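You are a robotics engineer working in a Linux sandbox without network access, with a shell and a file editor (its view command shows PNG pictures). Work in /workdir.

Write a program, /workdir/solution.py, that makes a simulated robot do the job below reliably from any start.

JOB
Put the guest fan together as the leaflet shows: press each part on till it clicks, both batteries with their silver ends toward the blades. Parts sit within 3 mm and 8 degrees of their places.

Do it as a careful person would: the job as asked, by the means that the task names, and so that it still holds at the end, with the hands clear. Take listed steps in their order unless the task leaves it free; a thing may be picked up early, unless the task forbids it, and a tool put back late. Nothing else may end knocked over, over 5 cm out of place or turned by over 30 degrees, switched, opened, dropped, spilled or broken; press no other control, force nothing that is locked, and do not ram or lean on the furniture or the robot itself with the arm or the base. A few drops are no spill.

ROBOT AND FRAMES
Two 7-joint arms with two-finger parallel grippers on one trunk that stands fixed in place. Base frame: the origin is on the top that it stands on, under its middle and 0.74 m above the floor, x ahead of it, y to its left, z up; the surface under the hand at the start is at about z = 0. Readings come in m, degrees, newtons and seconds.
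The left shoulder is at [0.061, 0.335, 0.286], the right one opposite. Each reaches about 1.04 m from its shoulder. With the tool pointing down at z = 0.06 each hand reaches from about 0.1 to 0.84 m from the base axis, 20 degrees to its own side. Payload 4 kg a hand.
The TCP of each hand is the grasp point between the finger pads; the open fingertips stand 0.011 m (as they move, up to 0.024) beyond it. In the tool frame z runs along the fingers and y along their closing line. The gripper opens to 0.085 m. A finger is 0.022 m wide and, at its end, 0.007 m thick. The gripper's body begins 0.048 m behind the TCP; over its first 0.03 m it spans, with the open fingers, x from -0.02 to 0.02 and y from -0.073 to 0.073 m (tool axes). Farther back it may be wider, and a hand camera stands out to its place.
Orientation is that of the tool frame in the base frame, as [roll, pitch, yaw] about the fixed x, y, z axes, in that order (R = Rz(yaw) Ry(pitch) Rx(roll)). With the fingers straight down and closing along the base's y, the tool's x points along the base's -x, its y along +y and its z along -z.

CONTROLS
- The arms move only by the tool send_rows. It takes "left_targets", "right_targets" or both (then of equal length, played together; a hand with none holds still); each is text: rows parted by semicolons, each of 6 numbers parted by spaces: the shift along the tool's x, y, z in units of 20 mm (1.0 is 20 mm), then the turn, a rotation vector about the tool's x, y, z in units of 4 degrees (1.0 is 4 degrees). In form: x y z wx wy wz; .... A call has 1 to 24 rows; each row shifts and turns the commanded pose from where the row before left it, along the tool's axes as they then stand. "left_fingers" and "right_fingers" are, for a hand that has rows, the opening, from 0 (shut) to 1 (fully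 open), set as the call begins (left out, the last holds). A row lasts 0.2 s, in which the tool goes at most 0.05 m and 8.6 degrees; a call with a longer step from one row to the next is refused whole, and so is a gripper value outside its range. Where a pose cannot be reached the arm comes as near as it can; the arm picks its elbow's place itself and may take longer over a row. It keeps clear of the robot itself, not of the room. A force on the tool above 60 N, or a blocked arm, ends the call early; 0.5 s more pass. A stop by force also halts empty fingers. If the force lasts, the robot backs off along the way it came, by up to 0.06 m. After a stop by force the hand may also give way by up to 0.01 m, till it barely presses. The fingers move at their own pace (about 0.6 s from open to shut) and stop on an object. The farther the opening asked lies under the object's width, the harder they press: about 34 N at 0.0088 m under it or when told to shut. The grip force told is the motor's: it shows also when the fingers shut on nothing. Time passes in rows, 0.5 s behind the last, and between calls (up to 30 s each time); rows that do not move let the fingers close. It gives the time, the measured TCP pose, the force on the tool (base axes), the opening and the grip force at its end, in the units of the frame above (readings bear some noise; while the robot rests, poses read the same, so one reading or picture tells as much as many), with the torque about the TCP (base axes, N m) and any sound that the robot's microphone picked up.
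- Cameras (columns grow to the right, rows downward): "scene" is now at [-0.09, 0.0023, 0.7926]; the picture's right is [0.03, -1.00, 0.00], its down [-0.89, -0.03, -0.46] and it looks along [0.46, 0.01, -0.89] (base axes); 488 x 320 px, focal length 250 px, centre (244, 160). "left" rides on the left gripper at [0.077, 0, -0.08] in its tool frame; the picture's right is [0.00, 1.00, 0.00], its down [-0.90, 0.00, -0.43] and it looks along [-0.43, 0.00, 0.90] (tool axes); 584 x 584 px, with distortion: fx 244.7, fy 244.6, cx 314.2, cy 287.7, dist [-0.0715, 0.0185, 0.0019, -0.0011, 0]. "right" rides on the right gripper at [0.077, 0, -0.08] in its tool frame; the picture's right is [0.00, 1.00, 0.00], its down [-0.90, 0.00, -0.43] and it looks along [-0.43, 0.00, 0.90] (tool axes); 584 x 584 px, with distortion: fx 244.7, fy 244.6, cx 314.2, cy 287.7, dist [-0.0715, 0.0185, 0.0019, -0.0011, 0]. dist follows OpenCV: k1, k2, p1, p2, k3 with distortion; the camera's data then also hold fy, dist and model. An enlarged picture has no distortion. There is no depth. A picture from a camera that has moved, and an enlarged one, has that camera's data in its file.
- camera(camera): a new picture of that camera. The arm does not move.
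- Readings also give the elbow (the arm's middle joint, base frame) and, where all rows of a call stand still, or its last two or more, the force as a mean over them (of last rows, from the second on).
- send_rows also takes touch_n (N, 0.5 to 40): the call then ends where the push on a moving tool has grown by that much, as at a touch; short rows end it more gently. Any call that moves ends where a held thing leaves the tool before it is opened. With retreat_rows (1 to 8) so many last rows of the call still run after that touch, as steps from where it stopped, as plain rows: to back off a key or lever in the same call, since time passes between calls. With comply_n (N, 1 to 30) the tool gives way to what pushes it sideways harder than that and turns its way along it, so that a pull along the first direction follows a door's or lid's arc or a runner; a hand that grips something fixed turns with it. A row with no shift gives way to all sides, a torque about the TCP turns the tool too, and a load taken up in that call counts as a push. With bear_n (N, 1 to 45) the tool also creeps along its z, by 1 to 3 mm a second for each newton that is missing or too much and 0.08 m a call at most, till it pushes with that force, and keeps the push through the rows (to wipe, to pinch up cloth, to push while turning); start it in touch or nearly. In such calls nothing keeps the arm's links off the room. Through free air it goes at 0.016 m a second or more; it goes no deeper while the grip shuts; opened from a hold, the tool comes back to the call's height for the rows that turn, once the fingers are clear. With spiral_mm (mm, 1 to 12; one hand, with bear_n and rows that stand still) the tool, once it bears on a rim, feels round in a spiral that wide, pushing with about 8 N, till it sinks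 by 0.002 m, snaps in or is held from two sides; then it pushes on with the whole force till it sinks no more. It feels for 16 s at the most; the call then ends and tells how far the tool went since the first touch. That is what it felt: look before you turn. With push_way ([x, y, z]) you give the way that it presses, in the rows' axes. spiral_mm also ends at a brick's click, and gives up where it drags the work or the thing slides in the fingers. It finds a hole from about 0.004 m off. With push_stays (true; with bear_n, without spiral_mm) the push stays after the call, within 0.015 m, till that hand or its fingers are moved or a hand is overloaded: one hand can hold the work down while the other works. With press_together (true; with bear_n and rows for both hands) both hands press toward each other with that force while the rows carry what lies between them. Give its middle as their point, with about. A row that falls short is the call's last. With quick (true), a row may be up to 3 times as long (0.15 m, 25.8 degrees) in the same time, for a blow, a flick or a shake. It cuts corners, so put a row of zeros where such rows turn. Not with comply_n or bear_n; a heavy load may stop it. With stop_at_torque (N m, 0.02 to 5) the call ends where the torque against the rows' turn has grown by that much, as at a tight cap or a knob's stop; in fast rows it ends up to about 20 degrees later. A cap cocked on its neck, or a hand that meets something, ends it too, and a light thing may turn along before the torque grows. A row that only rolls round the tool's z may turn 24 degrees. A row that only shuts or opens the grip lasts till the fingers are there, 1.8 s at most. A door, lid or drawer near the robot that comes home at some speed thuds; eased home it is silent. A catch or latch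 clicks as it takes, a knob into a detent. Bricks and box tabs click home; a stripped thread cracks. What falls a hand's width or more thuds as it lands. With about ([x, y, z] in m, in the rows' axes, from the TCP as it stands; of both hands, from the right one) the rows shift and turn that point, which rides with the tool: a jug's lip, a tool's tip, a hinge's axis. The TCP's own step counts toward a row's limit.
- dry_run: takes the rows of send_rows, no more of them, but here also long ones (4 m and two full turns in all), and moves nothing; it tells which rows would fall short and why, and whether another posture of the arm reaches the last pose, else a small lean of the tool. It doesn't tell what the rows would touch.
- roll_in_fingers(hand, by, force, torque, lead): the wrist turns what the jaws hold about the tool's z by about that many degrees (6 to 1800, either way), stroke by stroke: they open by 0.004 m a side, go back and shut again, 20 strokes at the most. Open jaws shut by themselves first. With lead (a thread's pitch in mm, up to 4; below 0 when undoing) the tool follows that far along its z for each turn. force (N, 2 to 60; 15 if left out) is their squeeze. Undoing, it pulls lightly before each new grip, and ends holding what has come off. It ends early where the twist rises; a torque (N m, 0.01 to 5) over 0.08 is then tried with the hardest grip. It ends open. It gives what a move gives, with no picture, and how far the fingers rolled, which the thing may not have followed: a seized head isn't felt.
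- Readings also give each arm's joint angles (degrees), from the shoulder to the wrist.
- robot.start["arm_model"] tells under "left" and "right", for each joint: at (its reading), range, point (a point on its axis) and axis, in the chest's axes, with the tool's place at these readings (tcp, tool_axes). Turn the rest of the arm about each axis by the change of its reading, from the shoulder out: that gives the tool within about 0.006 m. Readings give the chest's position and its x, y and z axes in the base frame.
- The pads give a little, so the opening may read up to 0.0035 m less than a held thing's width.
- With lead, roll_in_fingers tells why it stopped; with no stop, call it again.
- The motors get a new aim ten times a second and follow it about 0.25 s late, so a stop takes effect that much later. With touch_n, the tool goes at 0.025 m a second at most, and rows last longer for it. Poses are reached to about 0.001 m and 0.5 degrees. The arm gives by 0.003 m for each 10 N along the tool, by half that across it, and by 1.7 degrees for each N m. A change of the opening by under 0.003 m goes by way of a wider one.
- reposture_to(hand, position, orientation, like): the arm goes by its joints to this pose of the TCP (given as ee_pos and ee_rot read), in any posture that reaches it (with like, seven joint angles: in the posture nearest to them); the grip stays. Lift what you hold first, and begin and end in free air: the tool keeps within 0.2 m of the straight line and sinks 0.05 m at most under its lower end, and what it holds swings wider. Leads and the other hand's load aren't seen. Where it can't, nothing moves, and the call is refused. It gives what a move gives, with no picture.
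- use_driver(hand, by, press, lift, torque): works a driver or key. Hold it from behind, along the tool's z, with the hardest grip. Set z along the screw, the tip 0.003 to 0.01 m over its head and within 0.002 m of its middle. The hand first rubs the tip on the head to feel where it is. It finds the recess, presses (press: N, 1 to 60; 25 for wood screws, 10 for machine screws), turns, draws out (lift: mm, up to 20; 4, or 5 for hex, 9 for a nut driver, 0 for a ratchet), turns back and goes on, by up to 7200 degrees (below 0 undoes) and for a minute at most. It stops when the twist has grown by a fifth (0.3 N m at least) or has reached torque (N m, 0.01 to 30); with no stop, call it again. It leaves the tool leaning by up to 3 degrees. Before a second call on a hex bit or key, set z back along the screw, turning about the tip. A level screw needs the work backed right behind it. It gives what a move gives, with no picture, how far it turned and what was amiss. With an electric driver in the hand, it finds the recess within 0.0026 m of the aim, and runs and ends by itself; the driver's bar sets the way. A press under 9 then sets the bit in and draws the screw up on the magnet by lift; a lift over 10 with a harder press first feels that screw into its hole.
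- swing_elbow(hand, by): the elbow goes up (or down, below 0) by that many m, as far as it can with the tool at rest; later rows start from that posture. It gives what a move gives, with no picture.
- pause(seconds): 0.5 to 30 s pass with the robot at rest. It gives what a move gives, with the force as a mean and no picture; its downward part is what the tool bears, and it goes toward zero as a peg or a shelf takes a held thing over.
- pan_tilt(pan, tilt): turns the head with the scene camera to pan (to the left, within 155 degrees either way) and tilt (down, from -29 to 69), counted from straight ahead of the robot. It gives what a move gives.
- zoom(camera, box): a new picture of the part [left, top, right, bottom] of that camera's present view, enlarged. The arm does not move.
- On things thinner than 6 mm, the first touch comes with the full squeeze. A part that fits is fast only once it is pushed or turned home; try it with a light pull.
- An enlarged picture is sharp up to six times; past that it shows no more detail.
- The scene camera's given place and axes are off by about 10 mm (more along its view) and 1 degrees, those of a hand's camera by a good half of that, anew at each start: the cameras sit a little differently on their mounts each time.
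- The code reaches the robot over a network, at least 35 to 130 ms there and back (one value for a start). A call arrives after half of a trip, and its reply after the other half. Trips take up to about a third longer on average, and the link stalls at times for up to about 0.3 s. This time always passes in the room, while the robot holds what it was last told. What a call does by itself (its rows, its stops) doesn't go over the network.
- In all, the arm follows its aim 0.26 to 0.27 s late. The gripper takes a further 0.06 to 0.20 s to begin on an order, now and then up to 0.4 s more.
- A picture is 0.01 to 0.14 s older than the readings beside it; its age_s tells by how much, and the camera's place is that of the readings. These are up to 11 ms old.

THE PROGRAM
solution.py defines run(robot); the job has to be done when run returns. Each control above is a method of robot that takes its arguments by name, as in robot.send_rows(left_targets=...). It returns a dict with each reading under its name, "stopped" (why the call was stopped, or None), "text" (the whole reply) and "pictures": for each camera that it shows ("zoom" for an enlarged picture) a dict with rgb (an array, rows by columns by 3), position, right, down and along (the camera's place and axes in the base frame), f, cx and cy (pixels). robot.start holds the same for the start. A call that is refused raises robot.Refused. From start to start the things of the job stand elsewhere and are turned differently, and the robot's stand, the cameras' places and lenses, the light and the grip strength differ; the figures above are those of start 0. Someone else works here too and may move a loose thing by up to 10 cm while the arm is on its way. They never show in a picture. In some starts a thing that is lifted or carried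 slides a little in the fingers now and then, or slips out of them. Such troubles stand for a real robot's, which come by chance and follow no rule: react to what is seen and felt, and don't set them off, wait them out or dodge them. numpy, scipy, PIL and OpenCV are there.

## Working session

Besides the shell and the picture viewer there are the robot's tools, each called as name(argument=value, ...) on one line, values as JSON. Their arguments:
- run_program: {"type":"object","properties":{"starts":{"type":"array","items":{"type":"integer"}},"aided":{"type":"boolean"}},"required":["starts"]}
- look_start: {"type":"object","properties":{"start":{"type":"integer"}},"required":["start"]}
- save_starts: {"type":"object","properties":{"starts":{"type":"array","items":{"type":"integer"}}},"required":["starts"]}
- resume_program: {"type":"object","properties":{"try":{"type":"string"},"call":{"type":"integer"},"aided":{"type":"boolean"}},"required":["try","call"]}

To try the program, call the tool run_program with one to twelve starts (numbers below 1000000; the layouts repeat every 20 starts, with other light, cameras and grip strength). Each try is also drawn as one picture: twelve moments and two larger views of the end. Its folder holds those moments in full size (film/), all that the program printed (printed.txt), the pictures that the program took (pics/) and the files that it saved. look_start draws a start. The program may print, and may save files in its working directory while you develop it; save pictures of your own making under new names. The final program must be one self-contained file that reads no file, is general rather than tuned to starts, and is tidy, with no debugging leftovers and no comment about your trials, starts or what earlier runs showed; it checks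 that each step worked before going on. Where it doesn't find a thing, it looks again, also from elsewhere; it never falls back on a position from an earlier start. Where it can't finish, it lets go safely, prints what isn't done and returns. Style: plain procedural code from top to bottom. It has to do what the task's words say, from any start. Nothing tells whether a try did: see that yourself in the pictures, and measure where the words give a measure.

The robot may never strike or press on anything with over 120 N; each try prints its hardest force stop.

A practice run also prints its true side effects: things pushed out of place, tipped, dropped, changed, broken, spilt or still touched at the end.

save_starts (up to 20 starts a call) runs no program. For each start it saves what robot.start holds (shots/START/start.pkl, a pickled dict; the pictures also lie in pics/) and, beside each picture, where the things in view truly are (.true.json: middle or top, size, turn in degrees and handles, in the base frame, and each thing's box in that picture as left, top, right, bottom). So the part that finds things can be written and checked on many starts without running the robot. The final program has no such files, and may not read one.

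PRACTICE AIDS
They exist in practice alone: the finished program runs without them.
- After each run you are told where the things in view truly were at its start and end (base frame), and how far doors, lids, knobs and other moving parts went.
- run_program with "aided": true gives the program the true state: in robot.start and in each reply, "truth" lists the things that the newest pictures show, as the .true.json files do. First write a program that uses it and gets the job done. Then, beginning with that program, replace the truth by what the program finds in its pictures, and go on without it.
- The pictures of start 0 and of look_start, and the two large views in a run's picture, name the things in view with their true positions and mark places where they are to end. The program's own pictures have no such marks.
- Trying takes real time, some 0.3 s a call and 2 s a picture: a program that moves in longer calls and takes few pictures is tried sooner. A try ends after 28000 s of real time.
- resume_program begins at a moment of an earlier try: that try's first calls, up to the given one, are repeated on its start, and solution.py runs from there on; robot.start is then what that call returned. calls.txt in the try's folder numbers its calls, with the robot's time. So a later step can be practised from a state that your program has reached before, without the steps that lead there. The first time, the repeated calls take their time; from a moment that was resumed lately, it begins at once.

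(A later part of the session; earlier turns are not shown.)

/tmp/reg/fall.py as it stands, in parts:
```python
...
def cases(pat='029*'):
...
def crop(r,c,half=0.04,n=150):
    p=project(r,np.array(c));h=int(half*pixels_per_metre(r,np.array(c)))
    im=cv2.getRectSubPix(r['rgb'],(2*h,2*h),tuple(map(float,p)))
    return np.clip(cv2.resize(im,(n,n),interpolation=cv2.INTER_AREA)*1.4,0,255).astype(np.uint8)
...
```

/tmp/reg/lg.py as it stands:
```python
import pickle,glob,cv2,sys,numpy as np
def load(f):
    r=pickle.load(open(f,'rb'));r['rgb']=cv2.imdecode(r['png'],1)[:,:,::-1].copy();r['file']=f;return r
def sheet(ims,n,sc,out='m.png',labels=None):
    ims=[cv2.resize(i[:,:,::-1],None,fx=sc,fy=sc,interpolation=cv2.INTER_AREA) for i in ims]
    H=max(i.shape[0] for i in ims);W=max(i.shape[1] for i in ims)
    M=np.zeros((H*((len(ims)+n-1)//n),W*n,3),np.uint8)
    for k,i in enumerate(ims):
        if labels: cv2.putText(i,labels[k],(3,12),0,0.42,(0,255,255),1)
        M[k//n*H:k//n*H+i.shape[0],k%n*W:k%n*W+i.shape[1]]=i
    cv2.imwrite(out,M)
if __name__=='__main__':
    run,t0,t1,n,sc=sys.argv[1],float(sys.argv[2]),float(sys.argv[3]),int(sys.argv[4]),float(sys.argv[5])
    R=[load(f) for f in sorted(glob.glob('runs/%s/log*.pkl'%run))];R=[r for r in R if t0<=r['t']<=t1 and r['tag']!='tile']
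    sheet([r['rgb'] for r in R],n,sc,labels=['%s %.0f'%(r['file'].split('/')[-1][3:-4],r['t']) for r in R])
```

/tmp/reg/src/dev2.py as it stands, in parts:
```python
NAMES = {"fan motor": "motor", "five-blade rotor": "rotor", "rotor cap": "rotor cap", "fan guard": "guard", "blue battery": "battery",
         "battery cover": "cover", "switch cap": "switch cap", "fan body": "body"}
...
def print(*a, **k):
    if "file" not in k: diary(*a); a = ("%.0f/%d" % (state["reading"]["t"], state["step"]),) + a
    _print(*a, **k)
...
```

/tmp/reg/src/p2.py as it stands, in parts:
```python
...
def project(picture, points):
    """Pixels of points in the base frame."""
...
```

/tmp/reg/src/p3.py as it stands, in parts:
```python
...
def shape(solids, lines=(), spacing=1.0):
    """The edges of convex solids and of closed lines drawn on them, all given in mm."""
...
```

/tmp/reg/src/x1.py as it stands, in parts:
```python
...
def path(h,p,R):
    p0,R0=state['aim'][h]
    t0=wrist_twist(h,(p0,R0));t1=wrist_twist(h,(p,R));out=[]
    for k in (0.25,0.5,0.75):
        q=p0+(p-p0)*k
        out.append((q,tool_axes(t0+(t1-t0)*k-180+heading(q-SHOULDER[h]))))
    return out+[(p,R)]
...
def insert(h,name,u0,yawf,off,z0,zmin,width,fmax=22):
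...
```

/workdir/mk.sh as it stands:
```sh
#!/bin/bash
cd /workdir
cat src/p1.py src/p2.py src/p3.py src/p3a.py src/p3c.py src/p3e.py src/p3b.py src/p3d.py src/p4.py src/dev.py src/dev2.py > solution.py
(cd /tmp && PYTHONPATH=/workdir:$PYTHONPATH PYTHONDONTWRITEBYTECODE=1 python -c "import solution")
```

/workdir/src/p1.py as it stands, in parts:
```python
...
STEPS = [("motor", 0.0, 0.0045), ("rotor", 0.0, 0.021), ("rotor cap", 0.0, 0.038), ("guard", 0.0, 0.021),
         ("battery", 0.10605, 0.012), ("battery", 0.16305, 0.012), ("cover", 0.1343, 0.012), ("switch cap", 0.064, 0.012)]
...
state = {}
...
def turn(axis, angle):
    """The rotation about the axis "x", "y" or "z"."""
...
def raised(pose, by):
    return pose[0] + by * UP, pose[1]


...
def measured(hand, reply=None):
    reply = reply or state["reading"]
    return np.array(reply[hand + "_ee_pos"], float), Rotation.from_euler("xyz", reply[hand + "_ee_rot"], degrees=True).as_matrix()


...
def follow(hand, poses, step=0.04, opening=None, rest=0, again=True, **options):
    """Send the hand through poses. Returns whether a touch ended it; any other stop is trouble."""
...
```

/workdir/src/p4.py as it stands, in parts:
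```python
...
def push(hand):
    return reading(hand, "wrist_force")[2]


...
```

```bash
cd /workdir && awk '$1>=140 && $1<=540' runs/045_start208/diary.txt | grep -v "found" | cut -c1-170
```

```text
143 0 held motor 0.60 [-0.6 -0.8  0.  -0.6] T[-1.8 -0.6 -0.2] yaw-173 tilt0 w23.8
148 0 Trying again: stopped in row 7 (left hand): the held thing left the tool; the commanded pose is now the measured one
170 0 fit body [0.74] [332.7  52.3   0. ] yaw-81.8 tilt0.0 T[-0.4  0.3 -0. ] yaw-0 tilt0
170 0 survey [333.  52.   0.] [('tray', [341, -334, 0]), ('tray', [330, 286, 0]), ('guard', [377, 285, 5]), ('cover', [458, -342, 5]), ('rotor', [242, 331, 5]), ('battery
179 0 fit fallen motor [0.28] [416.3  24.9  25.9] yaw159.6 tilt84.3 
196 0 fit fallen motor [0.43] [331.4   9.6  30.8] yaw-57.2 tilt140.4 
212 0 fit fallen motor [0.47] [337.2  46.1  18.8] yaw-78.4 tilt136.0 
229 0 fit fallen motor [0.37] [363.8 -82.4  17. ] yaw8.9 tilt112.6 
245 0 fit fallen motor [0.48] [339.   48.5  18.5] yaw-53.3 tilt132.7 
269 0 fit fallen motor [0.32] [ 341.6 -268.5   25.2] yaw-89.7 tilt93.8 
287 0 swing right [ 0.256  -0.4456  0.6428] 0.08
289 0 fit fallen motor [0.34] [ 464.5 -392.    29.2] yaw-145.6 tilt137.3 
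305 0 Trying again: stopped in row 3 (left hand): the force on the tool passed its limit at 60 N (the readings are from after the stop); the commanded pose is now the mea
319 0 fit body [0.7] [332.7  52.2  -0. ] yaw-81.7 tilt0.0 T[-0.6  0.3  0. ] yaw-0 tilt0
319 0 survey [333.  52.  -0.] [('tray', [342, -333, 0]), ('tray', [325, 285, 0]), ('guard', [377, 285, 5]), ('cover', [458, -341, 5]), ('rotor', [241, 331, 5]), ('battery
328 0 fit fallen motor [0.27] [416.4  24.9  25.5] yaw160.3 tilt81.1 
344 0 fit fallen motor [0.41] [358.3   3.4  49.2] yaw-51.4 tilt119.9 
360 0 fit fallen motor [0.47] [336.7  46.1  18.8] yaw-80.7 tilt137.5 
377 0 fit fallen motor [0.45] [ 360.7 -141.2   16.3] yaw-83.1 tilt97.2 
392 0 fit fallen motor [0.46] [338.7  47.   18. ] yaw-60.7 tilt125.8 
416 0 fit fallen motor [0.33] [ 327.5 -274.8   14.9] yaw-90.0 tilt110.2 
431 0 swing right [ 0.3027 -0.4404  0.6096] 0.06
436 0 swing right [ 0.2578 -0.4423  0.6447] 0.08
438 0 fit fallen motor [0.33] [ 463.4 -387.    29.5] yaw-179.4 tilt139.3 
457 0 fit fallen motor [0.12] [ 171.9 -629.     9.6] yaw-85.1 tilt85.6 
534 0 Trying again: the motor is nowhere to be seen
```

```bash
cd /workdir && cat > /tmp/v1.py <<'E'
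import sys; sys.path.insert(0,'/workdir')
from fall import *
import fall
ims=[];lab=[]
F=sorted(glob.glob('runs/045_start208/log*_fall.pkl'))[:3]
for f in F:
    r=load(f); t=[t for t in r['truth'] if t['name']=='fan motor'][0]
    ims.append(crop(r,t['centre'],0.05,250)); lab.append('208')
print(r['point'],t)
for f in sorted(glob.glob('runs/045_start200/log*.pkl')):
    r=load(f)
    if r['t']>420 and r['t']<600 and r['tag'] in('body','fall','held'):
        t=[t for t in r['truth'] if t['name']=='switch cap']
        if not t: continue
        t=t[0]
        ims.append(crop(r,t['centre'],0.03,250)); lab.append('%s %d'%(r['tag'],r['t']))
        b=[t for t in r['truth'] if t['name']=='fan body'][0]; R=turn('z',b['yaw'])
        print(round(r['t']),r['tag'],((np.array(t['centre'])-np.array(b['centre']))@R*1e3+[72.5,0,13]).round(1),t['tilt'],b['centre'],b['yaw'])
sheet(ims[:12],6,1,labels=lab)
E
python /tmp/v1.py
```

```text
[0.48 0.07 0.03] {'name': 'fan motor', 'centre': [0.48, 0.07, 0.015], 'size': [0.024, 0.024, 0.03], 'yaw': -167.0, 'tilt': 0, 'foot_top_z': [0.0, 0.03]}
424 body [ 61.7 -84.1  69. ] 0 [0.273, 0.046, 0.013] -12.0
424 held [ 61.7 -84.1  70. ] 0 [0.273, 0.046, 0.013] -12.0
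431 held [64.1  1.3 37. ] 0 [0.273, 0.046, 0.013] -12.0
459 body [98.8 30.1  7. ] 88 [0.273, 0.046, 0.013] -12.0
492 body [98.8 30.1  7. ] 88 [0.273, 0.046, 0.013] -12.0
525 body [98.  28.9  7. ] 88 [0.274, 0.047, 0.013] -12.0
584 body [98.  28.9  7. ] 88 [0.274, 0.047, 0.013] -12.0
589 fall [98.  28.9  7. ] 88 [0.274, 0.047, 0.013] -12.0
591 fall [98.  28.9  7. ] 88 [0.274, 0.047, 0.013] -12.0
594 fall [98.  28.9  7. ] 88 [0.274, 0.047, 0.013] -12.0
```

View /workdir/m.png

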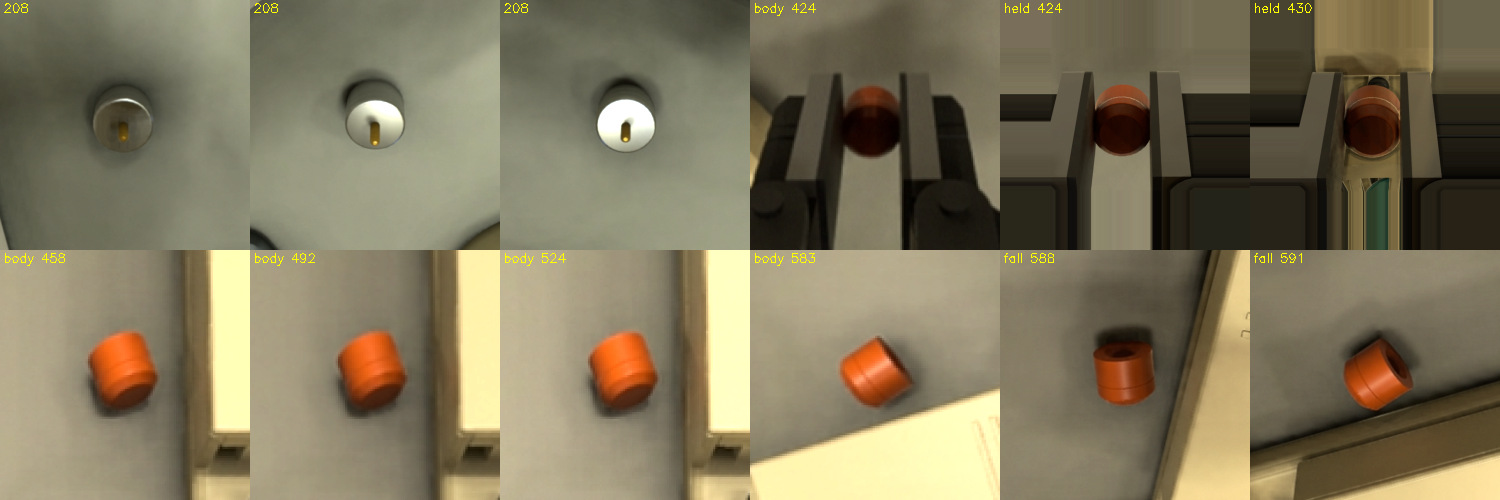

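```bash
cd /workdir && grep -l "pop" runs/*/diary.txt runs/*/printed.txt 2>/dev/null | head; grep -h "heard" runs/*/diary.txt | awk '{$1="";$2="";print}' | sort | uniq -c; cat > /tmp/v1.py <<'E'
import sys; sys.path.insert(0,'/workdir')
from fall import *
ims=[];lab=[]
C=cases('045_start208')
for i,c in enumerate(C[:10]):
    r=c['views'][0]; print(i,round(r['t']),r['hand'],r['point'],c['truth'] and (c['truth']['centre'],c['truth']['tilt'],c['truth']['yaw']))
for i in (1,3):
  for r in C[i]['views']:
    ims.append(crop(r,[0.396,0.025,0.012],0.06,250)); lab.append('208')
sheet(ims,6,1,labels=lab)
E
python /tmp/v1.py; awk '$2>288 && $2<308' runs/045_start208/calls.txt; for n in $(awk '$2>288 && $2<308 {print $1}' runs/045_start208/calls.txt); do ls runs/045_start208/pics/${n}_* 2>/dev/null; done | head
```

```text
runs/026_start90/diary.txt
runs/028_start49/diary.txt
runs/028_start83/diary.txt
runs/028_start86/diary.txt
runs/028_start92/diary.txt
runs/029_start101/diary.txt
runs/029_start103/diary.txt
runs/030_start108/diary.txt
runs/030_start114/diary.txt
runs/030_start49/diary.txt
      1   heard: pop
      3   heard: pop 1
      1   heard: pop, snap 1
     34   heard: snap, pop 1
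      1   heard: thud
0 121 left [0.48 0.07 0.03] ([0.48, 0.07, 0.015], 0, -167.0)
1 174 left [0.46 0.03 0.03] ([0.396, 0.025, 0.012], 91, -161.0)
2 191 left [ 0.35 -0.04  0.03] ([0.396, 0.025, 0.012], 91, -161.0)
3 207 left [0.33 0.05 0.03] ([0.396, 0.025, 0.012], 91, -161.0)
4 224 left [ 0.36 -0.11  0.03] ([0.396, 0.025, 0.012], 91, -161.0)
5 240 left [0.39 0.03 0.03] ([0.396, 0.025, 0.012], 91, -161.0)
6 264 right [ 0.32 -0.27  0.03] ([0.396, 0.025, 0.012], 91, -161.0)
7 282 right [ 0.48 -0.4   0.03] ([0.396, 0.025, 0.012], 91, -161.0)
8 339 left [ 0.35 -0.04  0.03] ([0.396, 0.025, 0.012], 91, -161.0)
9 355 left [0.33 0.05 0.03] ([0.396, 0.025, 0.012], 91, -161.0)
186 288.1 s swing_elbow
187 289.3 s send_rows
188 289.4 s zoom
189 297.7 s send_rows
190 300.2 s send_rows
191 301.6 s reposture_to
192 304.3 s send_rows
193 305.3 s send_rows
194 307.0 s reposture_to
runs/045_start208/pics/186_zoom.json
runs/045_start208/pics/186_zoom.png
runs/045_start208/pics/190_zoom.json
runs/045_start208/pics/190_zoom.png
runs/045_start208/pics/192_zoom.json
runs/045_start208/pics/192_zoom.png
runs/045_start208/pics/194_zoom.json
runs/045_start208/pics/194_zoom.png
```

View /workdir/m.png

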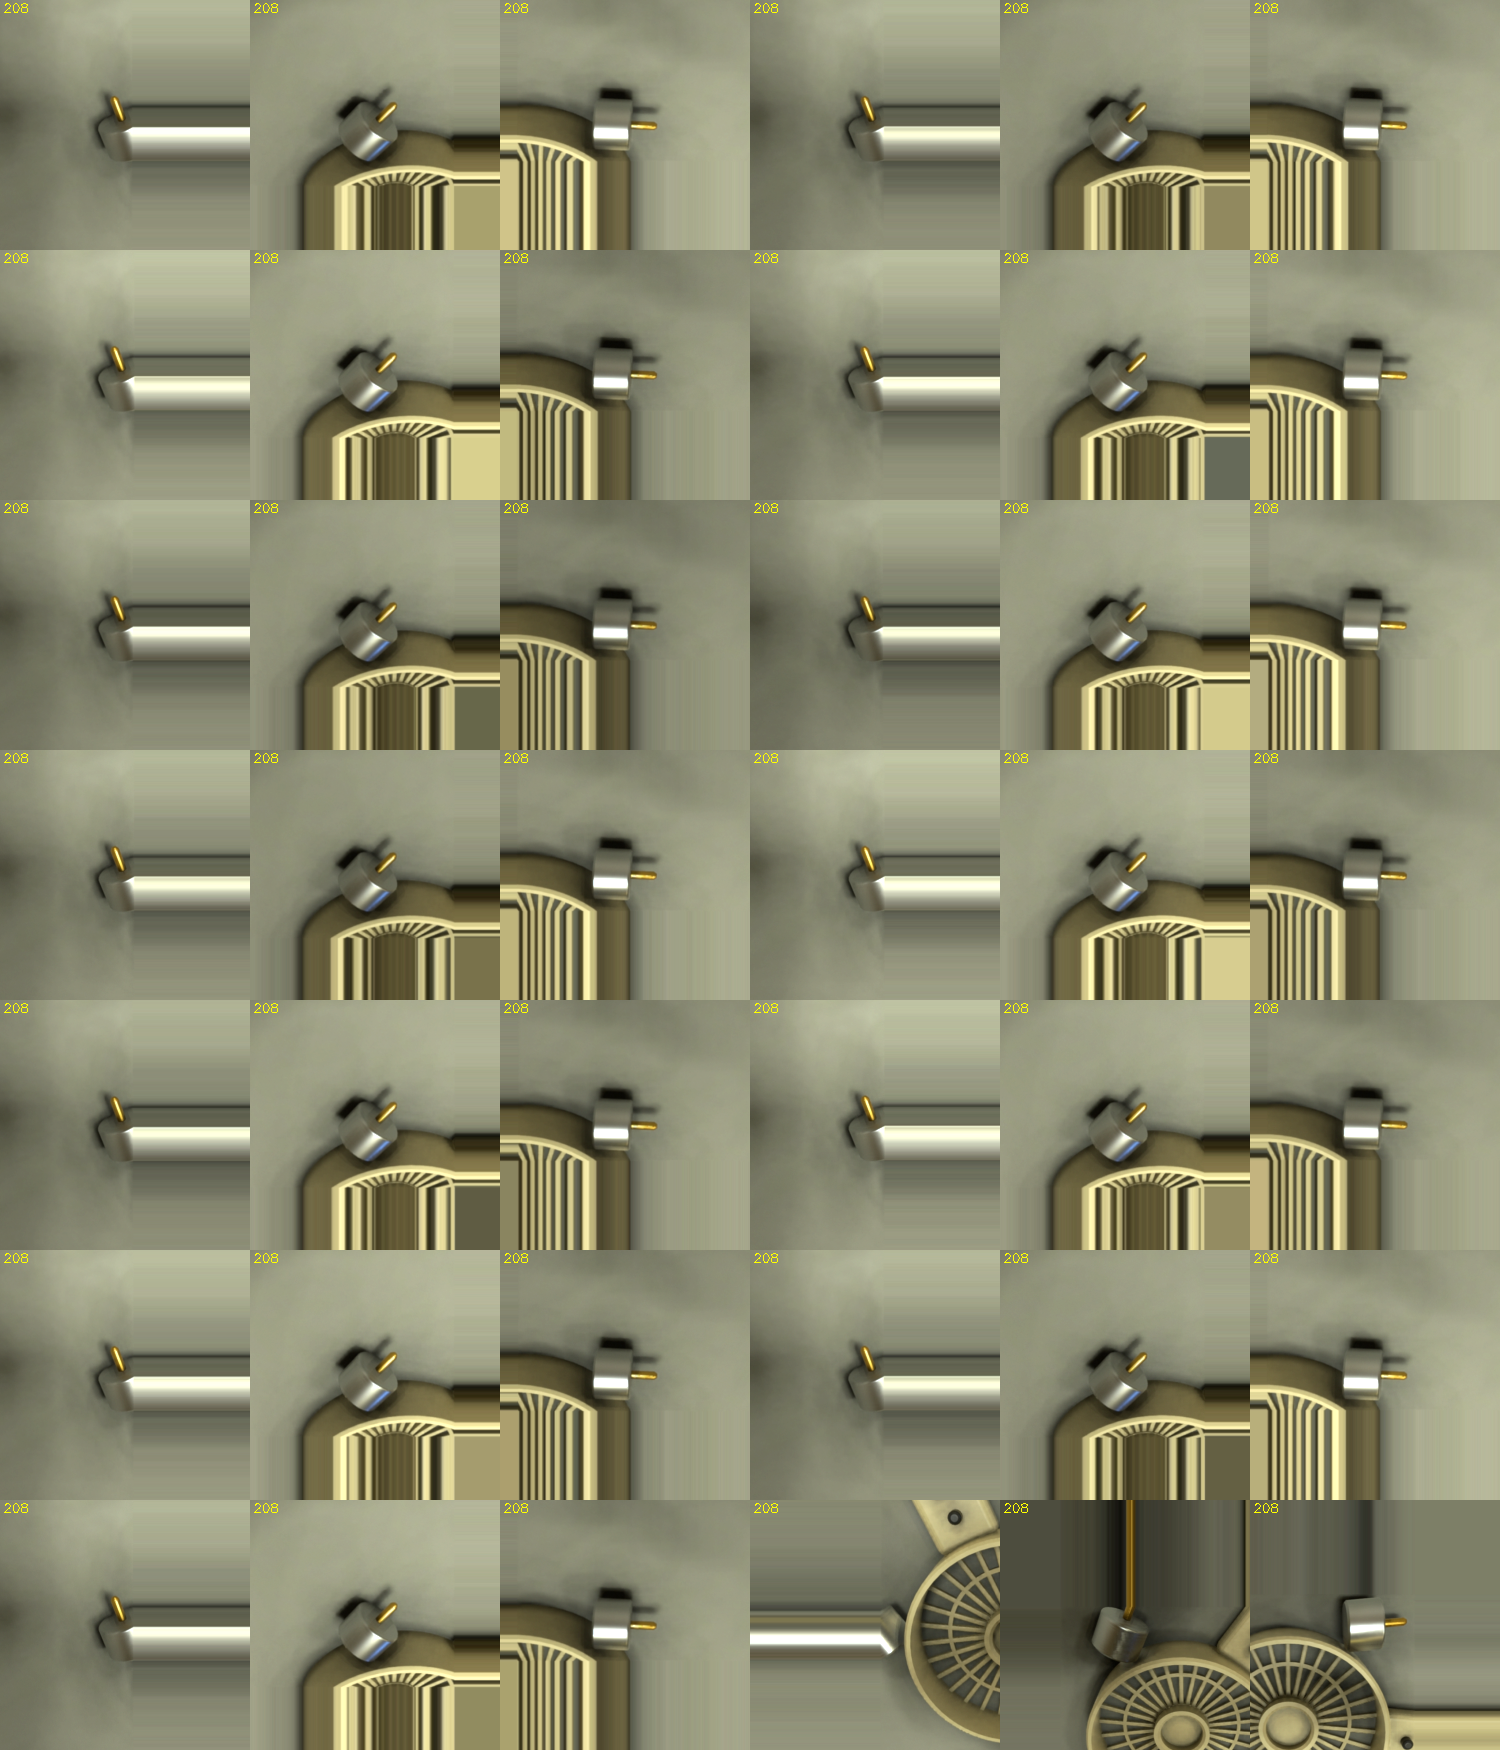

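```bash
cd /workdir && grep "heard" runs/*/diary.txt | sed 's/runs.//; s/.diary.txt:/ /' | awk '{print substr($1,1,3),$3,$5,$6}' | sort | uniq -c | tr '\n' ';'; echo; grep -B1 -A2 "pop" runs/04[0-3]*/diary.txt runs/039*/diary.txt | cut -c1-230 | head -24; cat > solution.py <<'E'
def run(robot):
    print(robot.start["text"][:900])
E
```

```text
      1 026 1 pop ;      1 026 7 thud ;      4 028 1 snap, pop;      1 029 1 snap, pop;      1 029 2 pop, snap;      4 030 1 snap, pop;      4 037 1 snap, pop;      1 038 1 pop 1;      4 038 1 snap, pop;      1 038 2 snap, pop;      8 040 1 snap, pop;      6 041 1 snap, pop;      2 045 1 snap, pop;      2 045 7 pop 1;
runs/040_start149/diary.txt-548 1 held rotor 0.65 [ 0.3 -0.2  0.1  0. ] T[ 0.7 -0.6  0.3] yaw-71 tilt0 w23.4
runs/040_start149/diary.txt:555 1 heard: snap, pop 1
runs/040_start149/diary.txt-555 1 pressed True left 1.8:-0,-1,7*
runs/040_start149/diary.txt-579 2 fit rotor cap [0.87] [297.4 259.   -0. ] yaw-0.4 tilt0.0 T[ 0.6 -0.   0. ] yaw172 tilt0
--
runs/040_start151/diary.txt-176 1 held rotor 0.59 [ 1.2 -0.1 -0.1  0.3] T[1.5 0.  0.2] yaw-143 tilt0 w23.6
runs/040_start151/diary.txt:183 1 heard: snap, pop 1
runs/040_start151/diary.txt-184 1 pressed True left -0.1:1,0,5* -0.2:1,0,8*
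runs/040_start151/diary.txt-209 2 fit rotor cap [0.87] [196.3 353.    0. ] yaw-0.5 tilt0.0 T[ 0.7  1.  -0. ] yaw26 tilt0
--
runs/040_start154/diary.txt-175 1 held rotor 0.59 [-1.3  0.4 -0.3  0.7] T[-1.3  1.2  0.1] yaw-143 tilt0 w23.3
runs/040_start154/diary.txt:184 1 heard: snap, pop 1
runs/040_start154/diary.txt-185 1 pressed True right 1.1:1,-0,3 0.1:-0,-0,3* 0.1:0,-1,8*
runs/040_start154/diary.txt-193 2 fit rotor cap [0.8] [221.1  12.1  -0. ] yaw0.6 tilt0.0 T[-0.1 -0.1  0. ] yaw64 tilt0
--
runs/040_start155/diary.txt-169 1 held rotor 0.65 [ 0.7 -0.2  0.3  0. ] T[1.4 0.3 0.8] yaw-142 tilt0 w23.6
runs/040_start155/diary.txt:177 1 heard: snap, pop 1
runs/040_start155/diary.txt-179 1 pressed True right 0.7:-0,0,2 -0.1:0,-1,1* -0.4:1,1,4* -0.4:2,-0,6*
runs/040_start155/diary.txt-189 2 fit rotor cap [0.85] [275.9 308.7   5. ] yaw0.2 tilt0.0 T[ 0.1  0.3 -0. ] yaw86 tilt0
--
runs/040_start158/diary.txt-150 1 held rotor 0.63 [-0.4 -0.1  0.1 -0.6] T[ 1.  -0.5 -0.2] yaw73 tilt0 w23.9
runs/040_start158/diary.txt:161 1 heard: snap, pop 1
runs/040_start158/diary.txt-164 1 pressed True right -0.4:1,-0,2* -0.4:0,-0,4* -0.4:1,-0,6* -0.5:2,-1,8*
runs/040_start158/diary.txt-175 2 fit rotor cap [0.82] [220.3 177.   -0. ] yaw0.1 tilt0.0 T[-0.3  1.   0. ] yaw20 tilt0
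```

resume_program(try="045_start208", call=193)

```text
start 208: the program ran to its end; ended at 307 s after 0 calls; force stops 1, the hardest at 60 N; side effects: none; picture: runs/046_start208/film.png
truly, at the start (base frame, m): fan body middle [0.347, -0.019, 0.013], turned -84.0 degrees; fan motor middle [0.45, -0.015, 0.015], turned -168.0 degrees; five-blade rotor middle [0.244, 0.331, 0.016], turned -23.0 degrees; rotor cap middle [0.165, -0.136, 0.006], turned -135.0 degrees; fan guard middle [0.378, 0.287, 0.021], turned -179.0 degrees; blue battery middle [0.329, -0.252, 0.012], turned 179.0 degrees; blue battery middle [0.24, -0.12, 0.007], turned -122.0 degrees; battery cover middle [0.456, -0.339, 0.014], turned 105.0 degrees; switch cap middle [0.407, -0.345, 0.011], turned 125.0 degrees; guest fan leaflet middle [0.644, 0.022, 0.133], turned -85.0 degrees; fan head tray middle [0.33, 0.289, 0.006], turned -95.0 degrees; fan handle tray middle [0.34, -0.331, 0.006], turned -77.0 degrees
truly, at the end (base frame, m): fan body middle [0.347, -0.019, 0.013], turned -84.0 degrees; fan motor middle [0.49, 0.075, 0.012], turned 133.0 degrees; five-blade rotor middle [0.244, 0.331, 0.016], turned -23.0 degrees; rotor cap middle [0.165, -0.136, 0.006], turned -135.0 degrees; fan guard middle [0.378, 0.287, 0.021], turned -179.0 degrees; blue battery middle [0.329, -0.252, 0.012], turned 179.0 degrees; blue battery middle [0.24, -0.12, 0.007], turned -122.0 degrees; battery cover middle [0.456, -0.339, 0.014], turned 105.0 degrees; switch cap middle [0.407, -0.345, 0.011], turned 125.0 degrees
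t: 306.8
left_ee_pos: [0.3603, 0.5604, 0.4011]
left_ee_rot: [-177.5, -20.4, 44.0]
left_wrist_force: [-0.4, -4.4, 3.5]
left_torque: [0.29, 0.21, 0.39]
left_gripper_width: 0.085
left_finger_force: 0.1
left_joint angles: [-26.5, -5.6, 5.2, 98.1, 7.7, 68.1, -14.4]
left_elbow: [0.0191, 0.319, 0.7053]
right_ee_pos: [0.4897, -0.41, 0.5077]
right_ee_rot: [180.0, -29.8, -10.1]
right_wrist_force: [-0.6, -0.1, 0.5]
right_torque: [0.01, 0.03, -0.03]
right_gripper_width: 0.0851
right_finger_force: 0.1
right_joint angles: [-18.6, -3.0, -6.9, 80.0, -1.1, 73.2, 1.5]
right_elbow: [0.0388, -0.3265, 0.7068]
left joints allow a turn about the tool's z of: [190.0, -160.0]
chest position: [-0.0001, 0.0001, 0.2857]
chest axes: [[1.0, 0.0002, 0.0], [-0.0002, 1.0, 0.0001], [0.0, -0.0001, 1.0]]
head pan, tilt: [-0.1, 61.9]
stops so far: 1, the hardest at 60 N
stopped in row 3 (left hand): the force on the tool pa
```

```bash
cd /workdir && cp final_v1.py solution.py; ls runs | tail -2; ls runs/046*/ runs/046*/film
```

```text
045_start209
046_start208
runs/046_start208/:
calls.txt
film
film.png
printed.txt
solution.py

runs/046_start208/film:
00_0s.png
01_27s.png
02_44s.png
03_63s.png
04_81s.png
05_97s.png
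06_119s.png
07_143s.png
08_172s.png
09_223s.png
10_271s.png
11_307s.png
```

```bash
cd /workdir && python - <<'E'
import cv2,glob,numpy as np
from lg import sheet
ims=[np.clip(cv2.imread(f)[:,:,::-1]*1.5,0,255).astype(np.uint8) for f in ('runs/046_start208/film/11_307s.png','runs/046_start208/film/00_0s.png')]
sheet(ims,2,1)
E
sed -n '/^def bare_table/,$p' src/p3a.py
```

```text
def bare_table(picture, masks):
    """The mask of what is neither the robot nor the fan nor a part that has been found."""
    bare = masks["free"].copy()
    paint_out(picture, bare, placed(state["body"], lathe((0.052, 0), (0.056, 0.035))))
    paint_out(picture, bare, placed(state["body"], block(0.05, 0.197, -0.015, 0.015, 0, 0.02)))
    for x, y, radius, _ in POSTS:
        paint_out(picture, bare, circle(radius, 0) + [x, y, 0])
    for thing in state["things"]:
        if thing["kind"] != "tray":
            paint_out(picture, bare, placed(thing["pose"], SHAPES[thing["kind"]]["points"]))
    return bare


def new_spots(picture, masks):
    """The places on the bare table with edges that the scene camera did not see there at first."""
    fine = resampled(picture, np.zeros(3), 0.001)
    edges = np.sqrt(np.linalg.norm(fine["tensor"], axis=2)) / fine["faint"]
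    at_first = state.setdefault("first_edges", cv2.dilate(edges, disc(2)))
    fresh = np.clip(edges - 1.5 * at_first - 0.5, 0, 1) * cv2.erode(bare_table(picture, masks), disc(3))
    return peaks(picture, cv2.GaussianBlur(fresh, (0, 0), 6), 0.5, 45, 3, 0.01)


def find_loose(picture, masks, kinds):
    """Add those missing parts of these kinds that the picture shows to the things on the table."""
    bare = bare_table(picture, masks)
    for kind, least in (("guard", 0.45), ("cover", 0.52), ("rotor", 0.5), ("battery", 0.5), ("switch cap", 0.45), ("rotor cap", 0.55), ("motor", 0.6)):
        if kind not in kinds or not missing(kind):
            continue
        fits = find_parts(picture, masks if kind in ("rotor", "battery", "switch cap") else dict(masks, free=bare), kind)
        fits = [(score * likeness(picture, masks, kind, pose) - 0.12 * doubts(kind, pose), pose) for score, pose in fits]
        log_found(kind, fits)
        fits.sort(key=lambda fit: -fit[0])
        state["hints"][kind] = [ray_to_plane(picture, project(picture, middle_of(kind, pose)), 0.02) for _, pose in fits[:4]]
        for score, pose in fits:
            taken = [thing["pose"] for thing in state["things"] if thing["kind"] == kind]
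            taken += [seat_of(step) for step in range(state["step"]) if STEPS[step][0] == kind]
            another = all((abs(placed(inverse(other), pose[0])[:2]) > [0.035, 0.009]).any() for other in taken)
            if score > least and another and missing(kind):
                state["things"].append(dict(kind=kind, pose=pose))
                paint_out(picture, bare, placed(pose, SHAPES[kind]["points"]))


def find_all(picture):
    """Find the leaflet, the trays, the fan and the loose parts in a picture of the whole table."""
    masks = colour_masks(picture)
    score, leaflet = find_leaflet(picture)
    state["leaflet"], state["things"] = leaflet if score > 0.6 else None, []
    if score > 0.6:
        paint_out(picture, masks["free"], placed(leaflet, LEAFLET_CORNERS), 8)
    state["things"] = [dict(kind="tray", pose=pose) for score, pose in find_trays(picture, masks) if score > 0.63]
    fits = [(score - 0.08 * doubts("body", pose), pose) for score, pose in find_fan(picture, masks)]
    log_found("body", fits)
    score, body = max(fits, key=lambda fit: fit[0], default=(0, None))
    if score < 0.33:
        raise Trouble("the fan's body is nowhere to be seen")
    state["body"] = body
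    find_loose(picture, masks, PARTS)
    state["hints"]["new"] = new_spots(picture, masks)
```

View /workdir/m.png

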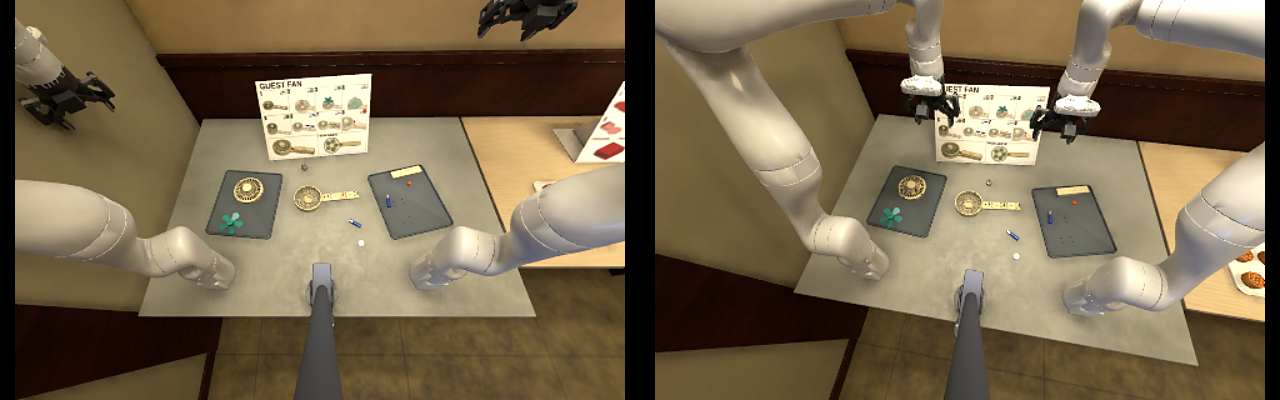

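```bash
cd /workdir && cat > /tmp/v5.py <<'E'
import sys; sys.path.insert(0,'/workdir')
from fall import *
ims=[];lab=[]
for d in ['040_start163','045_start209','045_start208','041_start170','040_start158','040_start156']:
    r=load(sorted(glob.glob('runs/%s/log*_top.pkl'%d))[0])
    T=[t['centre'][1] for t in r['truth'] if 'tray' in t['name']] 
    im=np.clip(r['rgb']*1.5,0,255).astype(np.uint8).copy();mid=np.mean(T) if len(T)==2 else 0
    for dy in (0.5,0.55,0.6,-0.5,-0.55,-0.6):
        a,b=project(r,np.array([[0.05,mid+dy,0],[0.65,mid+dy,0]])).round().astype(int);cv2.line(im,tuple(a.tolist()),tuple(b.tolist()),(255,0,0),2)
    s=500/max(im.shape[:2]);ims.append(cv2.resize(im,None,fx=s,fy=s,interpolation=cv2.INTER_AREA));lab.append('%s %s'%(d[4:],np.round(T,2)))
sheet(ims,3,1,labels=lab)
E
python /tmp/v5.py
```

```text
(no output)
```

View /workdir/m.png

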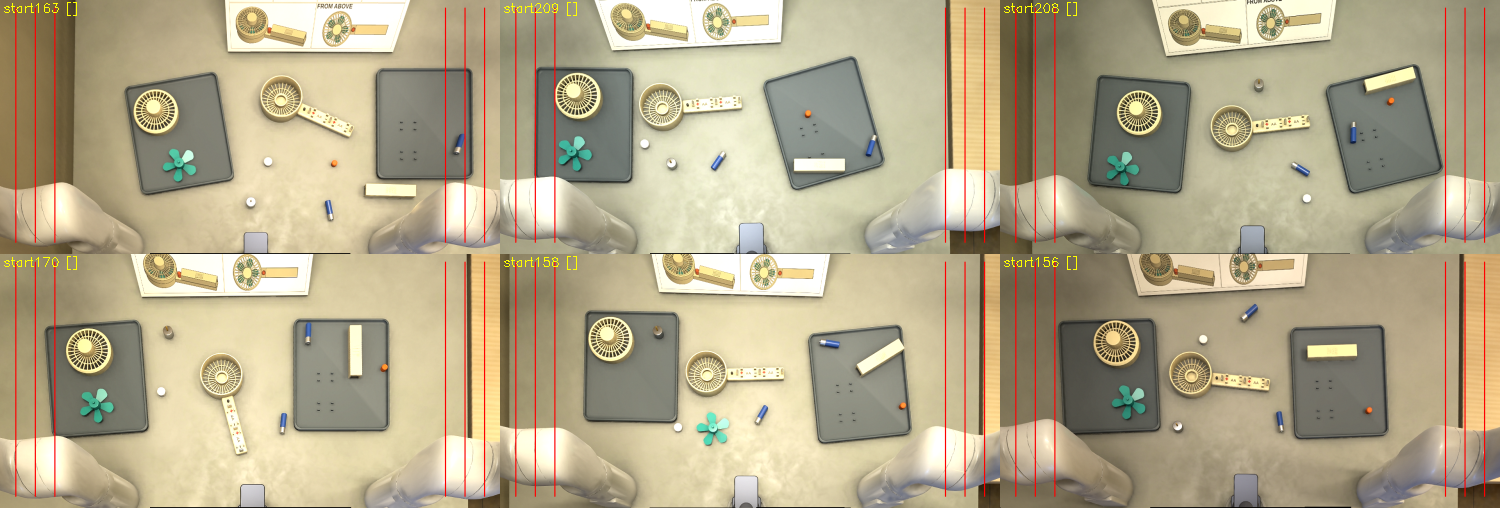

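```bash
cd /workdir && cat > src/x15.py <<'E'

STEPS[:] = STEPS[:3]
_call15 = call
def call(control, **a):
    r = _call15(control, **a)
    for l in r["text"].splitlines():
        if l.startswith("heard"): print(l)
    return r
def zs():
    call("camera", camera=state["held"]["hand"])
    return [(NAMES[t["name"]], t["centre"][2], t["tilt"]) for t in state["truth"] if t["name"] in NAMES and np.linalg.norm(np.array(t["centre"][:2]) - state["body"][0][:2]) < 0.08 and NAMES[t["name"]] in ("body", "motor", "rotor")]
_press15 = press
def press(hand, force, above_seat):
    r = _press15(hand, force, above_seat)
    if r and state["step"]:
        here = state["aim"][hand]
        follow(hand, [raised(measured(hand), 0.012)], step=0.002, rest=3)
        print("pulled", STEPS[state["step"]][0], round(push(hand), 2), zs())
        follow(hand, [here], step=0.001, touch_n=3)
    return r
E
./mk.sh && cat src/x15.py >> solution.py
```

```text
(no output)
```

run_program(starts=[149,151,154,155,158], aided=true)

```text
start 149: the program ran to its end; ended at 2392 s after 1334 calls; force stops 0; side effects: none; picture: runs/047_start149/film.png
truly, at the start (base frame, m): fan body middle [0.388, 0.141, 0.013], turned -87.0 degrees; fan motor middle [0.246, 0.193, 0.015], turned 83.0 degrees; five-blade rotor middle [0.28, 0.432, 0.016], turned -25.0 degrees; rotor cap middle [0.298, 0.259, 0.006], turned 172.0 degrees; fan guard middle [0.413, 0.417, 0.021], turned -92.0 degrees; blue battery middle [0.253, 0.077, 0.007], turned 144.0 degrees; blue battery middle [0.28, -0.301, 0.012], turned 161.0 degrees; battery cover middle [0.232, -0.17, 0.014], turned -91.0 degrees; switch cap middle [0.362, -0.146, 0.011], turned 111.0 degrees; fan head tray middle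 [0.348, 0.409, 0.006], turned -92.0 degrees; guest fan leaflet middle [0.634, 0.129, 0.133], turned -88.0 degrees; fan handle tray middle [0.34, -0.186, 0.006], turned -75.0 degrees
truly, at the end (base frame, m): fan body middle [0.387, 0.142, 0.013], turned -86.0 degrees; fan motor middle [0.383, 0.214, 0.02], turned -7.0 degrees; five-blade rotor middle [0.383, 0.211, 0.033], turned -97.0 degrees; rotor cap middle [0.383, 0.214, 0.045], turned -149.0 degrees; fan guard middle [0.413, 0.417, 0.021], turned -92.0 degrees; blue battery middle [0.253, 0.077, 0.007], turned 144.0 degrees; blue battery middle [0.28, -0.301, 0.012], turned 161.0 degrees; battery cover middle [0.232, -0.17, 0.014], turned -91.0 degrees; switch cap middle [0.362, -0.146, 0.011], turned 111.0 degrees
114/0 Trying again: the motor is not where it was
203/0 Trying again: the motor is not where it was
386/0 Trying again: the motor is not where it was
568/0 Trying again: the motor is not where it was
778/0 Trying again: the motor is nowhere to be seen
864/0 Trying again: the motor is no longer where it was
1061/0 Trying again: the motor is nowhere to be seen
1248/0 Trying again: the motor is not where it was
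1431/0 Trying again: the motor is not where it was
1626/0 Trying again: the motor is nowhere to be seen
1711/0 Trying again: the motor is no longer where it was
1784/0 Trying again: the motor is no longer where it was
2019/0 Trying again: the motor has slid in the fingers
2117/0 heard: snap
2155/1 heard: snap, pop
2161/1 pulled rotor -1.3 [('body', 0.013, 0), ('motor', 0.032, 1), ('rotor', 0.045, 1)]
2373/2 heard: snap
2376/2 pulled rotor cap -0.4 [('body', 0.013, 0), ('motor', 0.031, 0), ('rotor', 0.044, 0)]
2392/3 The fan is put together.

start 151: the program ran to its end; ended at 847 s after 493 calls; force stops 0; side effects: none; picture: runs/047_start151/film.png
truly, at the start (base frame, m): fan body middle [0.329, 0.083, 0.013], turned 179.0 degrees; fan motor middle [0.526, 0.184, 0.015], turned -133.0 degrees; five-blade rotor middle [0.303, 0.432, 0.016], turned -90.0 degrees; rotor cap middle [0.197, 0.354, 0.006], turned 26.0 degrees; fan guard middle [0.449, 0.439, 0.021], turned 56.0 degrees; blue battery middle [0.502, -0.031, 0.007], turned 11.0 degrees; blue battery middle [0.285, -0.263, 0.012], turned -58.0 degrees; battery cover middle [0.283, -0.143, 0.014], turned 115.0 degrees; switch cap middle [0.19, -0.081, 0.006], turned -43.0 degrees; fan head tray middle [0.371, 0.395, 0.006], turned -90.0 degrees; fan handle tray middle [0.347, -0.188, 0.006], turned -87.0 degrees; guest fan leaflet middle [0.662, 0.171, 0.133], turned -91.0 degrees
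truly, at the end (base frame, m): fan body middle [0.326, 0.083, 0.013], turned 179.0 degrees; fan motor middle [0.399, 0.082, 0.02], turned -144.0 degrees; five-blade rotor middle [0.398, 0.079, 0.033], turned -99.0 degrees; rotor cap middle [0.399, 0.082, 0.045], turned 55.0 degrees; fan guard middle [0.449, 0.439, 0.021], turned 56.0 degrees; blue battery middle [0.502, -0.031, 0.007], turned 11.0 degrees; blue battery middle [0.285, -0.263, 0.012], turned -58.0 degrees; battery cover middle [0.283, -0.143, 0.014], turned 115.0 degrees; switch cap middle [0.19, -0.081, 0.006], turned -43.0 degrees
112/0 Trying again: the motor is not where it was
209/0 Trying again: the motor is not where it was
378/0 Trying again: the motor is not where it was
623/0 heard: snap
665/1 heard: snap, pop
667/1 pulled rotor -0.9 [('body', 0.013, 0), ('motor', 0.03, 1), ('rotor', 0.043, 1)]
829/2 heard: snap
832/2 pulled rotor cap -0.7 [('body', 0.013, 0), ('motor', 0.029, 0), ('rotor', 0.042, 0)]
847/3 The fan is put together.

start 154: the program ran to its end; ended at 725 s after 452 calls; force stops 0; side effects: none; picture: runs/047_start154/film.png
truly, at the start (base frame, m): fan body middle [0.385, -0.005, 0.013], turned -52.0 degrees; fan motor middle [0.365, 0.355, 0.02], turned -70.0 degrees; five-blade rotor middle [0.278, 0.309, 0.016], turned -83.0 degrees; rotor cap middle [0.221, 0.012, 0.006], turned 65.0 degrees; fan guard middle [0.401, 0.245, 0.021], turned 95.0 degrees; blue battery middle [0.228, -0.299, 0.012], turned 17.0 degrees; blue battery middle [0.201, -0.049, 0.007], turned -136.0 degrees; battery cover middle [0.368, -0.415, 0.014], turned 124.0 degrees; switch cap middle [0.393, -0.301, 0.011], turned -35.0 degrees; fan head tray middle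 [0.35, 0.28, 0.006], turned -83.0 degrees; guest fan leaflet middle [0.652, -0.02, 0.133], turned -94.0 degrees; fan handle tray middle [0.331, -0.342, 0.006], turned -111.0 degrees
truly, at the end (base frame, m): fan body middle [0.387, -0.005, 0.013], turned -52.0 degrees; fan motor middle [0.343, 0.052, 0.02], turned -134.0 degrees; five-blade rotor middle [0.342, 0.05, 0.033], turned -120.0 degrees; rotor cap middle [0.343, 0.052, 0.045], turned 75.0 degrees; fan guard middle [0.401, 0.245, 0.021], turned 95.0 degrees; blue battery middle [0.228, -0.299, 0.012], turned 17.0 degrees; blue battery middle [0.201, -0.049, 0.007], turned -136.0 degrees; battery cover middle [0.368, -0.415, 0.014], turned 124.0 degrees; switch cap middle [0.393, -0.301, 0.011], turned -35.0 degrees
284/0 heard: snap
341/1 heard: snap, pop
347/1 pulled rotor -0.4 [('body', 0.013, 0), ('motor', 0.032, 1), ('rotor', 0.045, 1)]
524/2 Trying again: the rotor cap is nowhere to be seen
708/2 heard: snap
710/2 pulled rotor cap 0.3 [('body', 0.013, 0), ('motor', 0.031, 0), ('rotor', 0.044, 0)]
725/3 The fan is put together.

start 155: the program ran to its end; ended at 493 s after 299 calls; force stops 0; side effects: none; picture: runs/047_start155/film.png
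truly, at the start (base frame, m): fan body middle [0.251, 0.058, 0.013], turned -80.0 degrees; fan motor middle [0.282, 0.266, 0.02], turned 172.0 degrees; five-blade rotor middle [0.249, 0.373, 0.016], turned -89.0 degrees; rotor cap middle [0.276, 0.309, 0.011], turned 86.0 degrees; fan guard middle [0.392, 0.293, 0.021], turned 26.0 degrees; blue battery middle [0.25, -0.238, 0.012], turned -8.0 degrees; blue battery middle [0.137, -0.191, 0.007], turned 77.0 degrees; battery cover middle [0.395, -0.237, 0.014], turned 136.0 degrees; switch cap middle [0.167, -0.32, 0.006], turned -83.0 degrees; fan head tray middle [0.318, 0.337, 0.006], turned -89.0 degrees; guest fan leaflet middle [0.615, 0.046, 0.133], turned -91.0 degrees; fan handle tray middle [0.321, -0.225, 0.006], turned -90.0 degrees
truly, at the end (base frame, m): fan body middle [0.249, 0.057, 0.013], turned -79.0 degrees; fan motor middle [0.236, 0.128, 0.02], turned -176.0 degrees; five-blade rotor middle [0.238, 0.126, 0.033], turned -57.0 degrees; rotor cap middle [0.236, 0.128, 0.045], turned 171.0 degrees; fan guard middle [0.392, 0.293, 0.021], turned 26.0 degrees; blue battery middle [0.25, -0.238, 0.012], turned -8.0 degrees; blue battery middle [0.137, -0.191, 0.007], turned 77.0 degrees; battery cover middle [0.395, -0.237, 0.014], turned 136.0 degrees; switch cap middle [0.167, -0.32, 0.006], turned -83.0 degrees
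297/0 Trying again: the motor has slid in the fingers
386/0 heard: snap
426/1 heard: snap, pop
431/1 pulled rotor -0.3 [('body', 0.013, 0), ('motor', 0.031, 1), ('rotor', 0.044, 1)]
473/2 heard: snap
476/2 pulled rotor cap 0.1 [('body', 0.013, 0), ('motor', 0.03, 1), ('rotor', 0.044, 1)]
493/3 The fan is put together.

start 158: the program ran to its end; ended at 2906 s after 1617 calls; force stops 0; side effects: none; picture: runs/047_start158/film.png
truly, at the start (base frame, m): fan body middle [0.356, 0.031, 0.013], turned -89.0 degrees; fan motor middle [0.459, 0.227, 0.02], turned 80.0 degrees; five-blade rotor middle [0.217, 0.09, 0.011], turned 82.0 degrees; rotor cap middle [0.22, 0.178, 0.006], turned 20.0 degrees; fan guard middle [0.439, 0.347, 0.021], turned 9.0 degrees; blue battery middle [0.252, -0.036, 0.007], turned -30.0 degrees; blue battery middle [0.433, -0.208, 0.012], turned -99.0 degrees; battery cover middle [0.394, -0.335, 0.014], turned -58.0 degrees; switch cap middle [0.275, -0.396, 0.011], turned 91.0 degrees; fan head tray middle [0.376, 0.298, 0.006], turned -91.0 degrees; fan handle tray middle [0.332, -0.288, 0.006], turned -84.0 degrees; guest fan leaflet middle [0.659, 0.016, 0.133], turned -91.0 degrees
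truly, at the end (base frame, m): fan body middle [0.356, 0.031, 0.013], turned -89.0 degrees; fan motor middle [0.459, 0.227, 0.02], turned 80.0 degrees; five-blade rotor middle [0.217, 0.09, 0.011], turned 82.0 degrees; rotor cap middle [0.22, 0.178, 0.006], turned 20.0 degrees; fan guard middle [0.439, 0.347, 0.021], turned 9.0 degrees; blue battery middle [0.252, -0.036, 0.007], turned -30.0 degrees; blue battery middle [0.433, -0.208, 0.012], turned -99.0 degrees; battery cover middle [0.394, -0.335, 0.014], turned -58.0 degrees; switch cap middle [0.275, -0.396, 0.011], turned 91.0 degrees
104/0 Trying again: the motor is not where it was
298/0 Trying again: the motor is nowhere to be seen
464/0 Trying again: the motor is not where it was
626/0 Trying again: the motor is not where it was
849/0 Trying again: the motor is not where it was
1074/0 Trying again: the motor is nowhere to be seen
1286/0 Trying again: the motor is not where it was
1477/0 Trying again: the motor is nowhere to be seen
1669/0 Trying again: the motor is nowhere to be seen
1878/0 Trying again: the motor is nowhere to be seen
2070/0 Trying again: the motor is nowhere to be seen
2263/0 Trying again: the motor is nowhere to be seen
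2478/0 Trying again: the motor is nowhere to be seen
2689/0 Trying again: the motor is nowhere to be seen
2899/0 Trying again: the motor is nowhere to be seen
2906/0 Not fitted: motor, rotor, rotor cap
```

```bash
cd /workdir && cp final_v1.py solution.py
```

```text
(no output)
```

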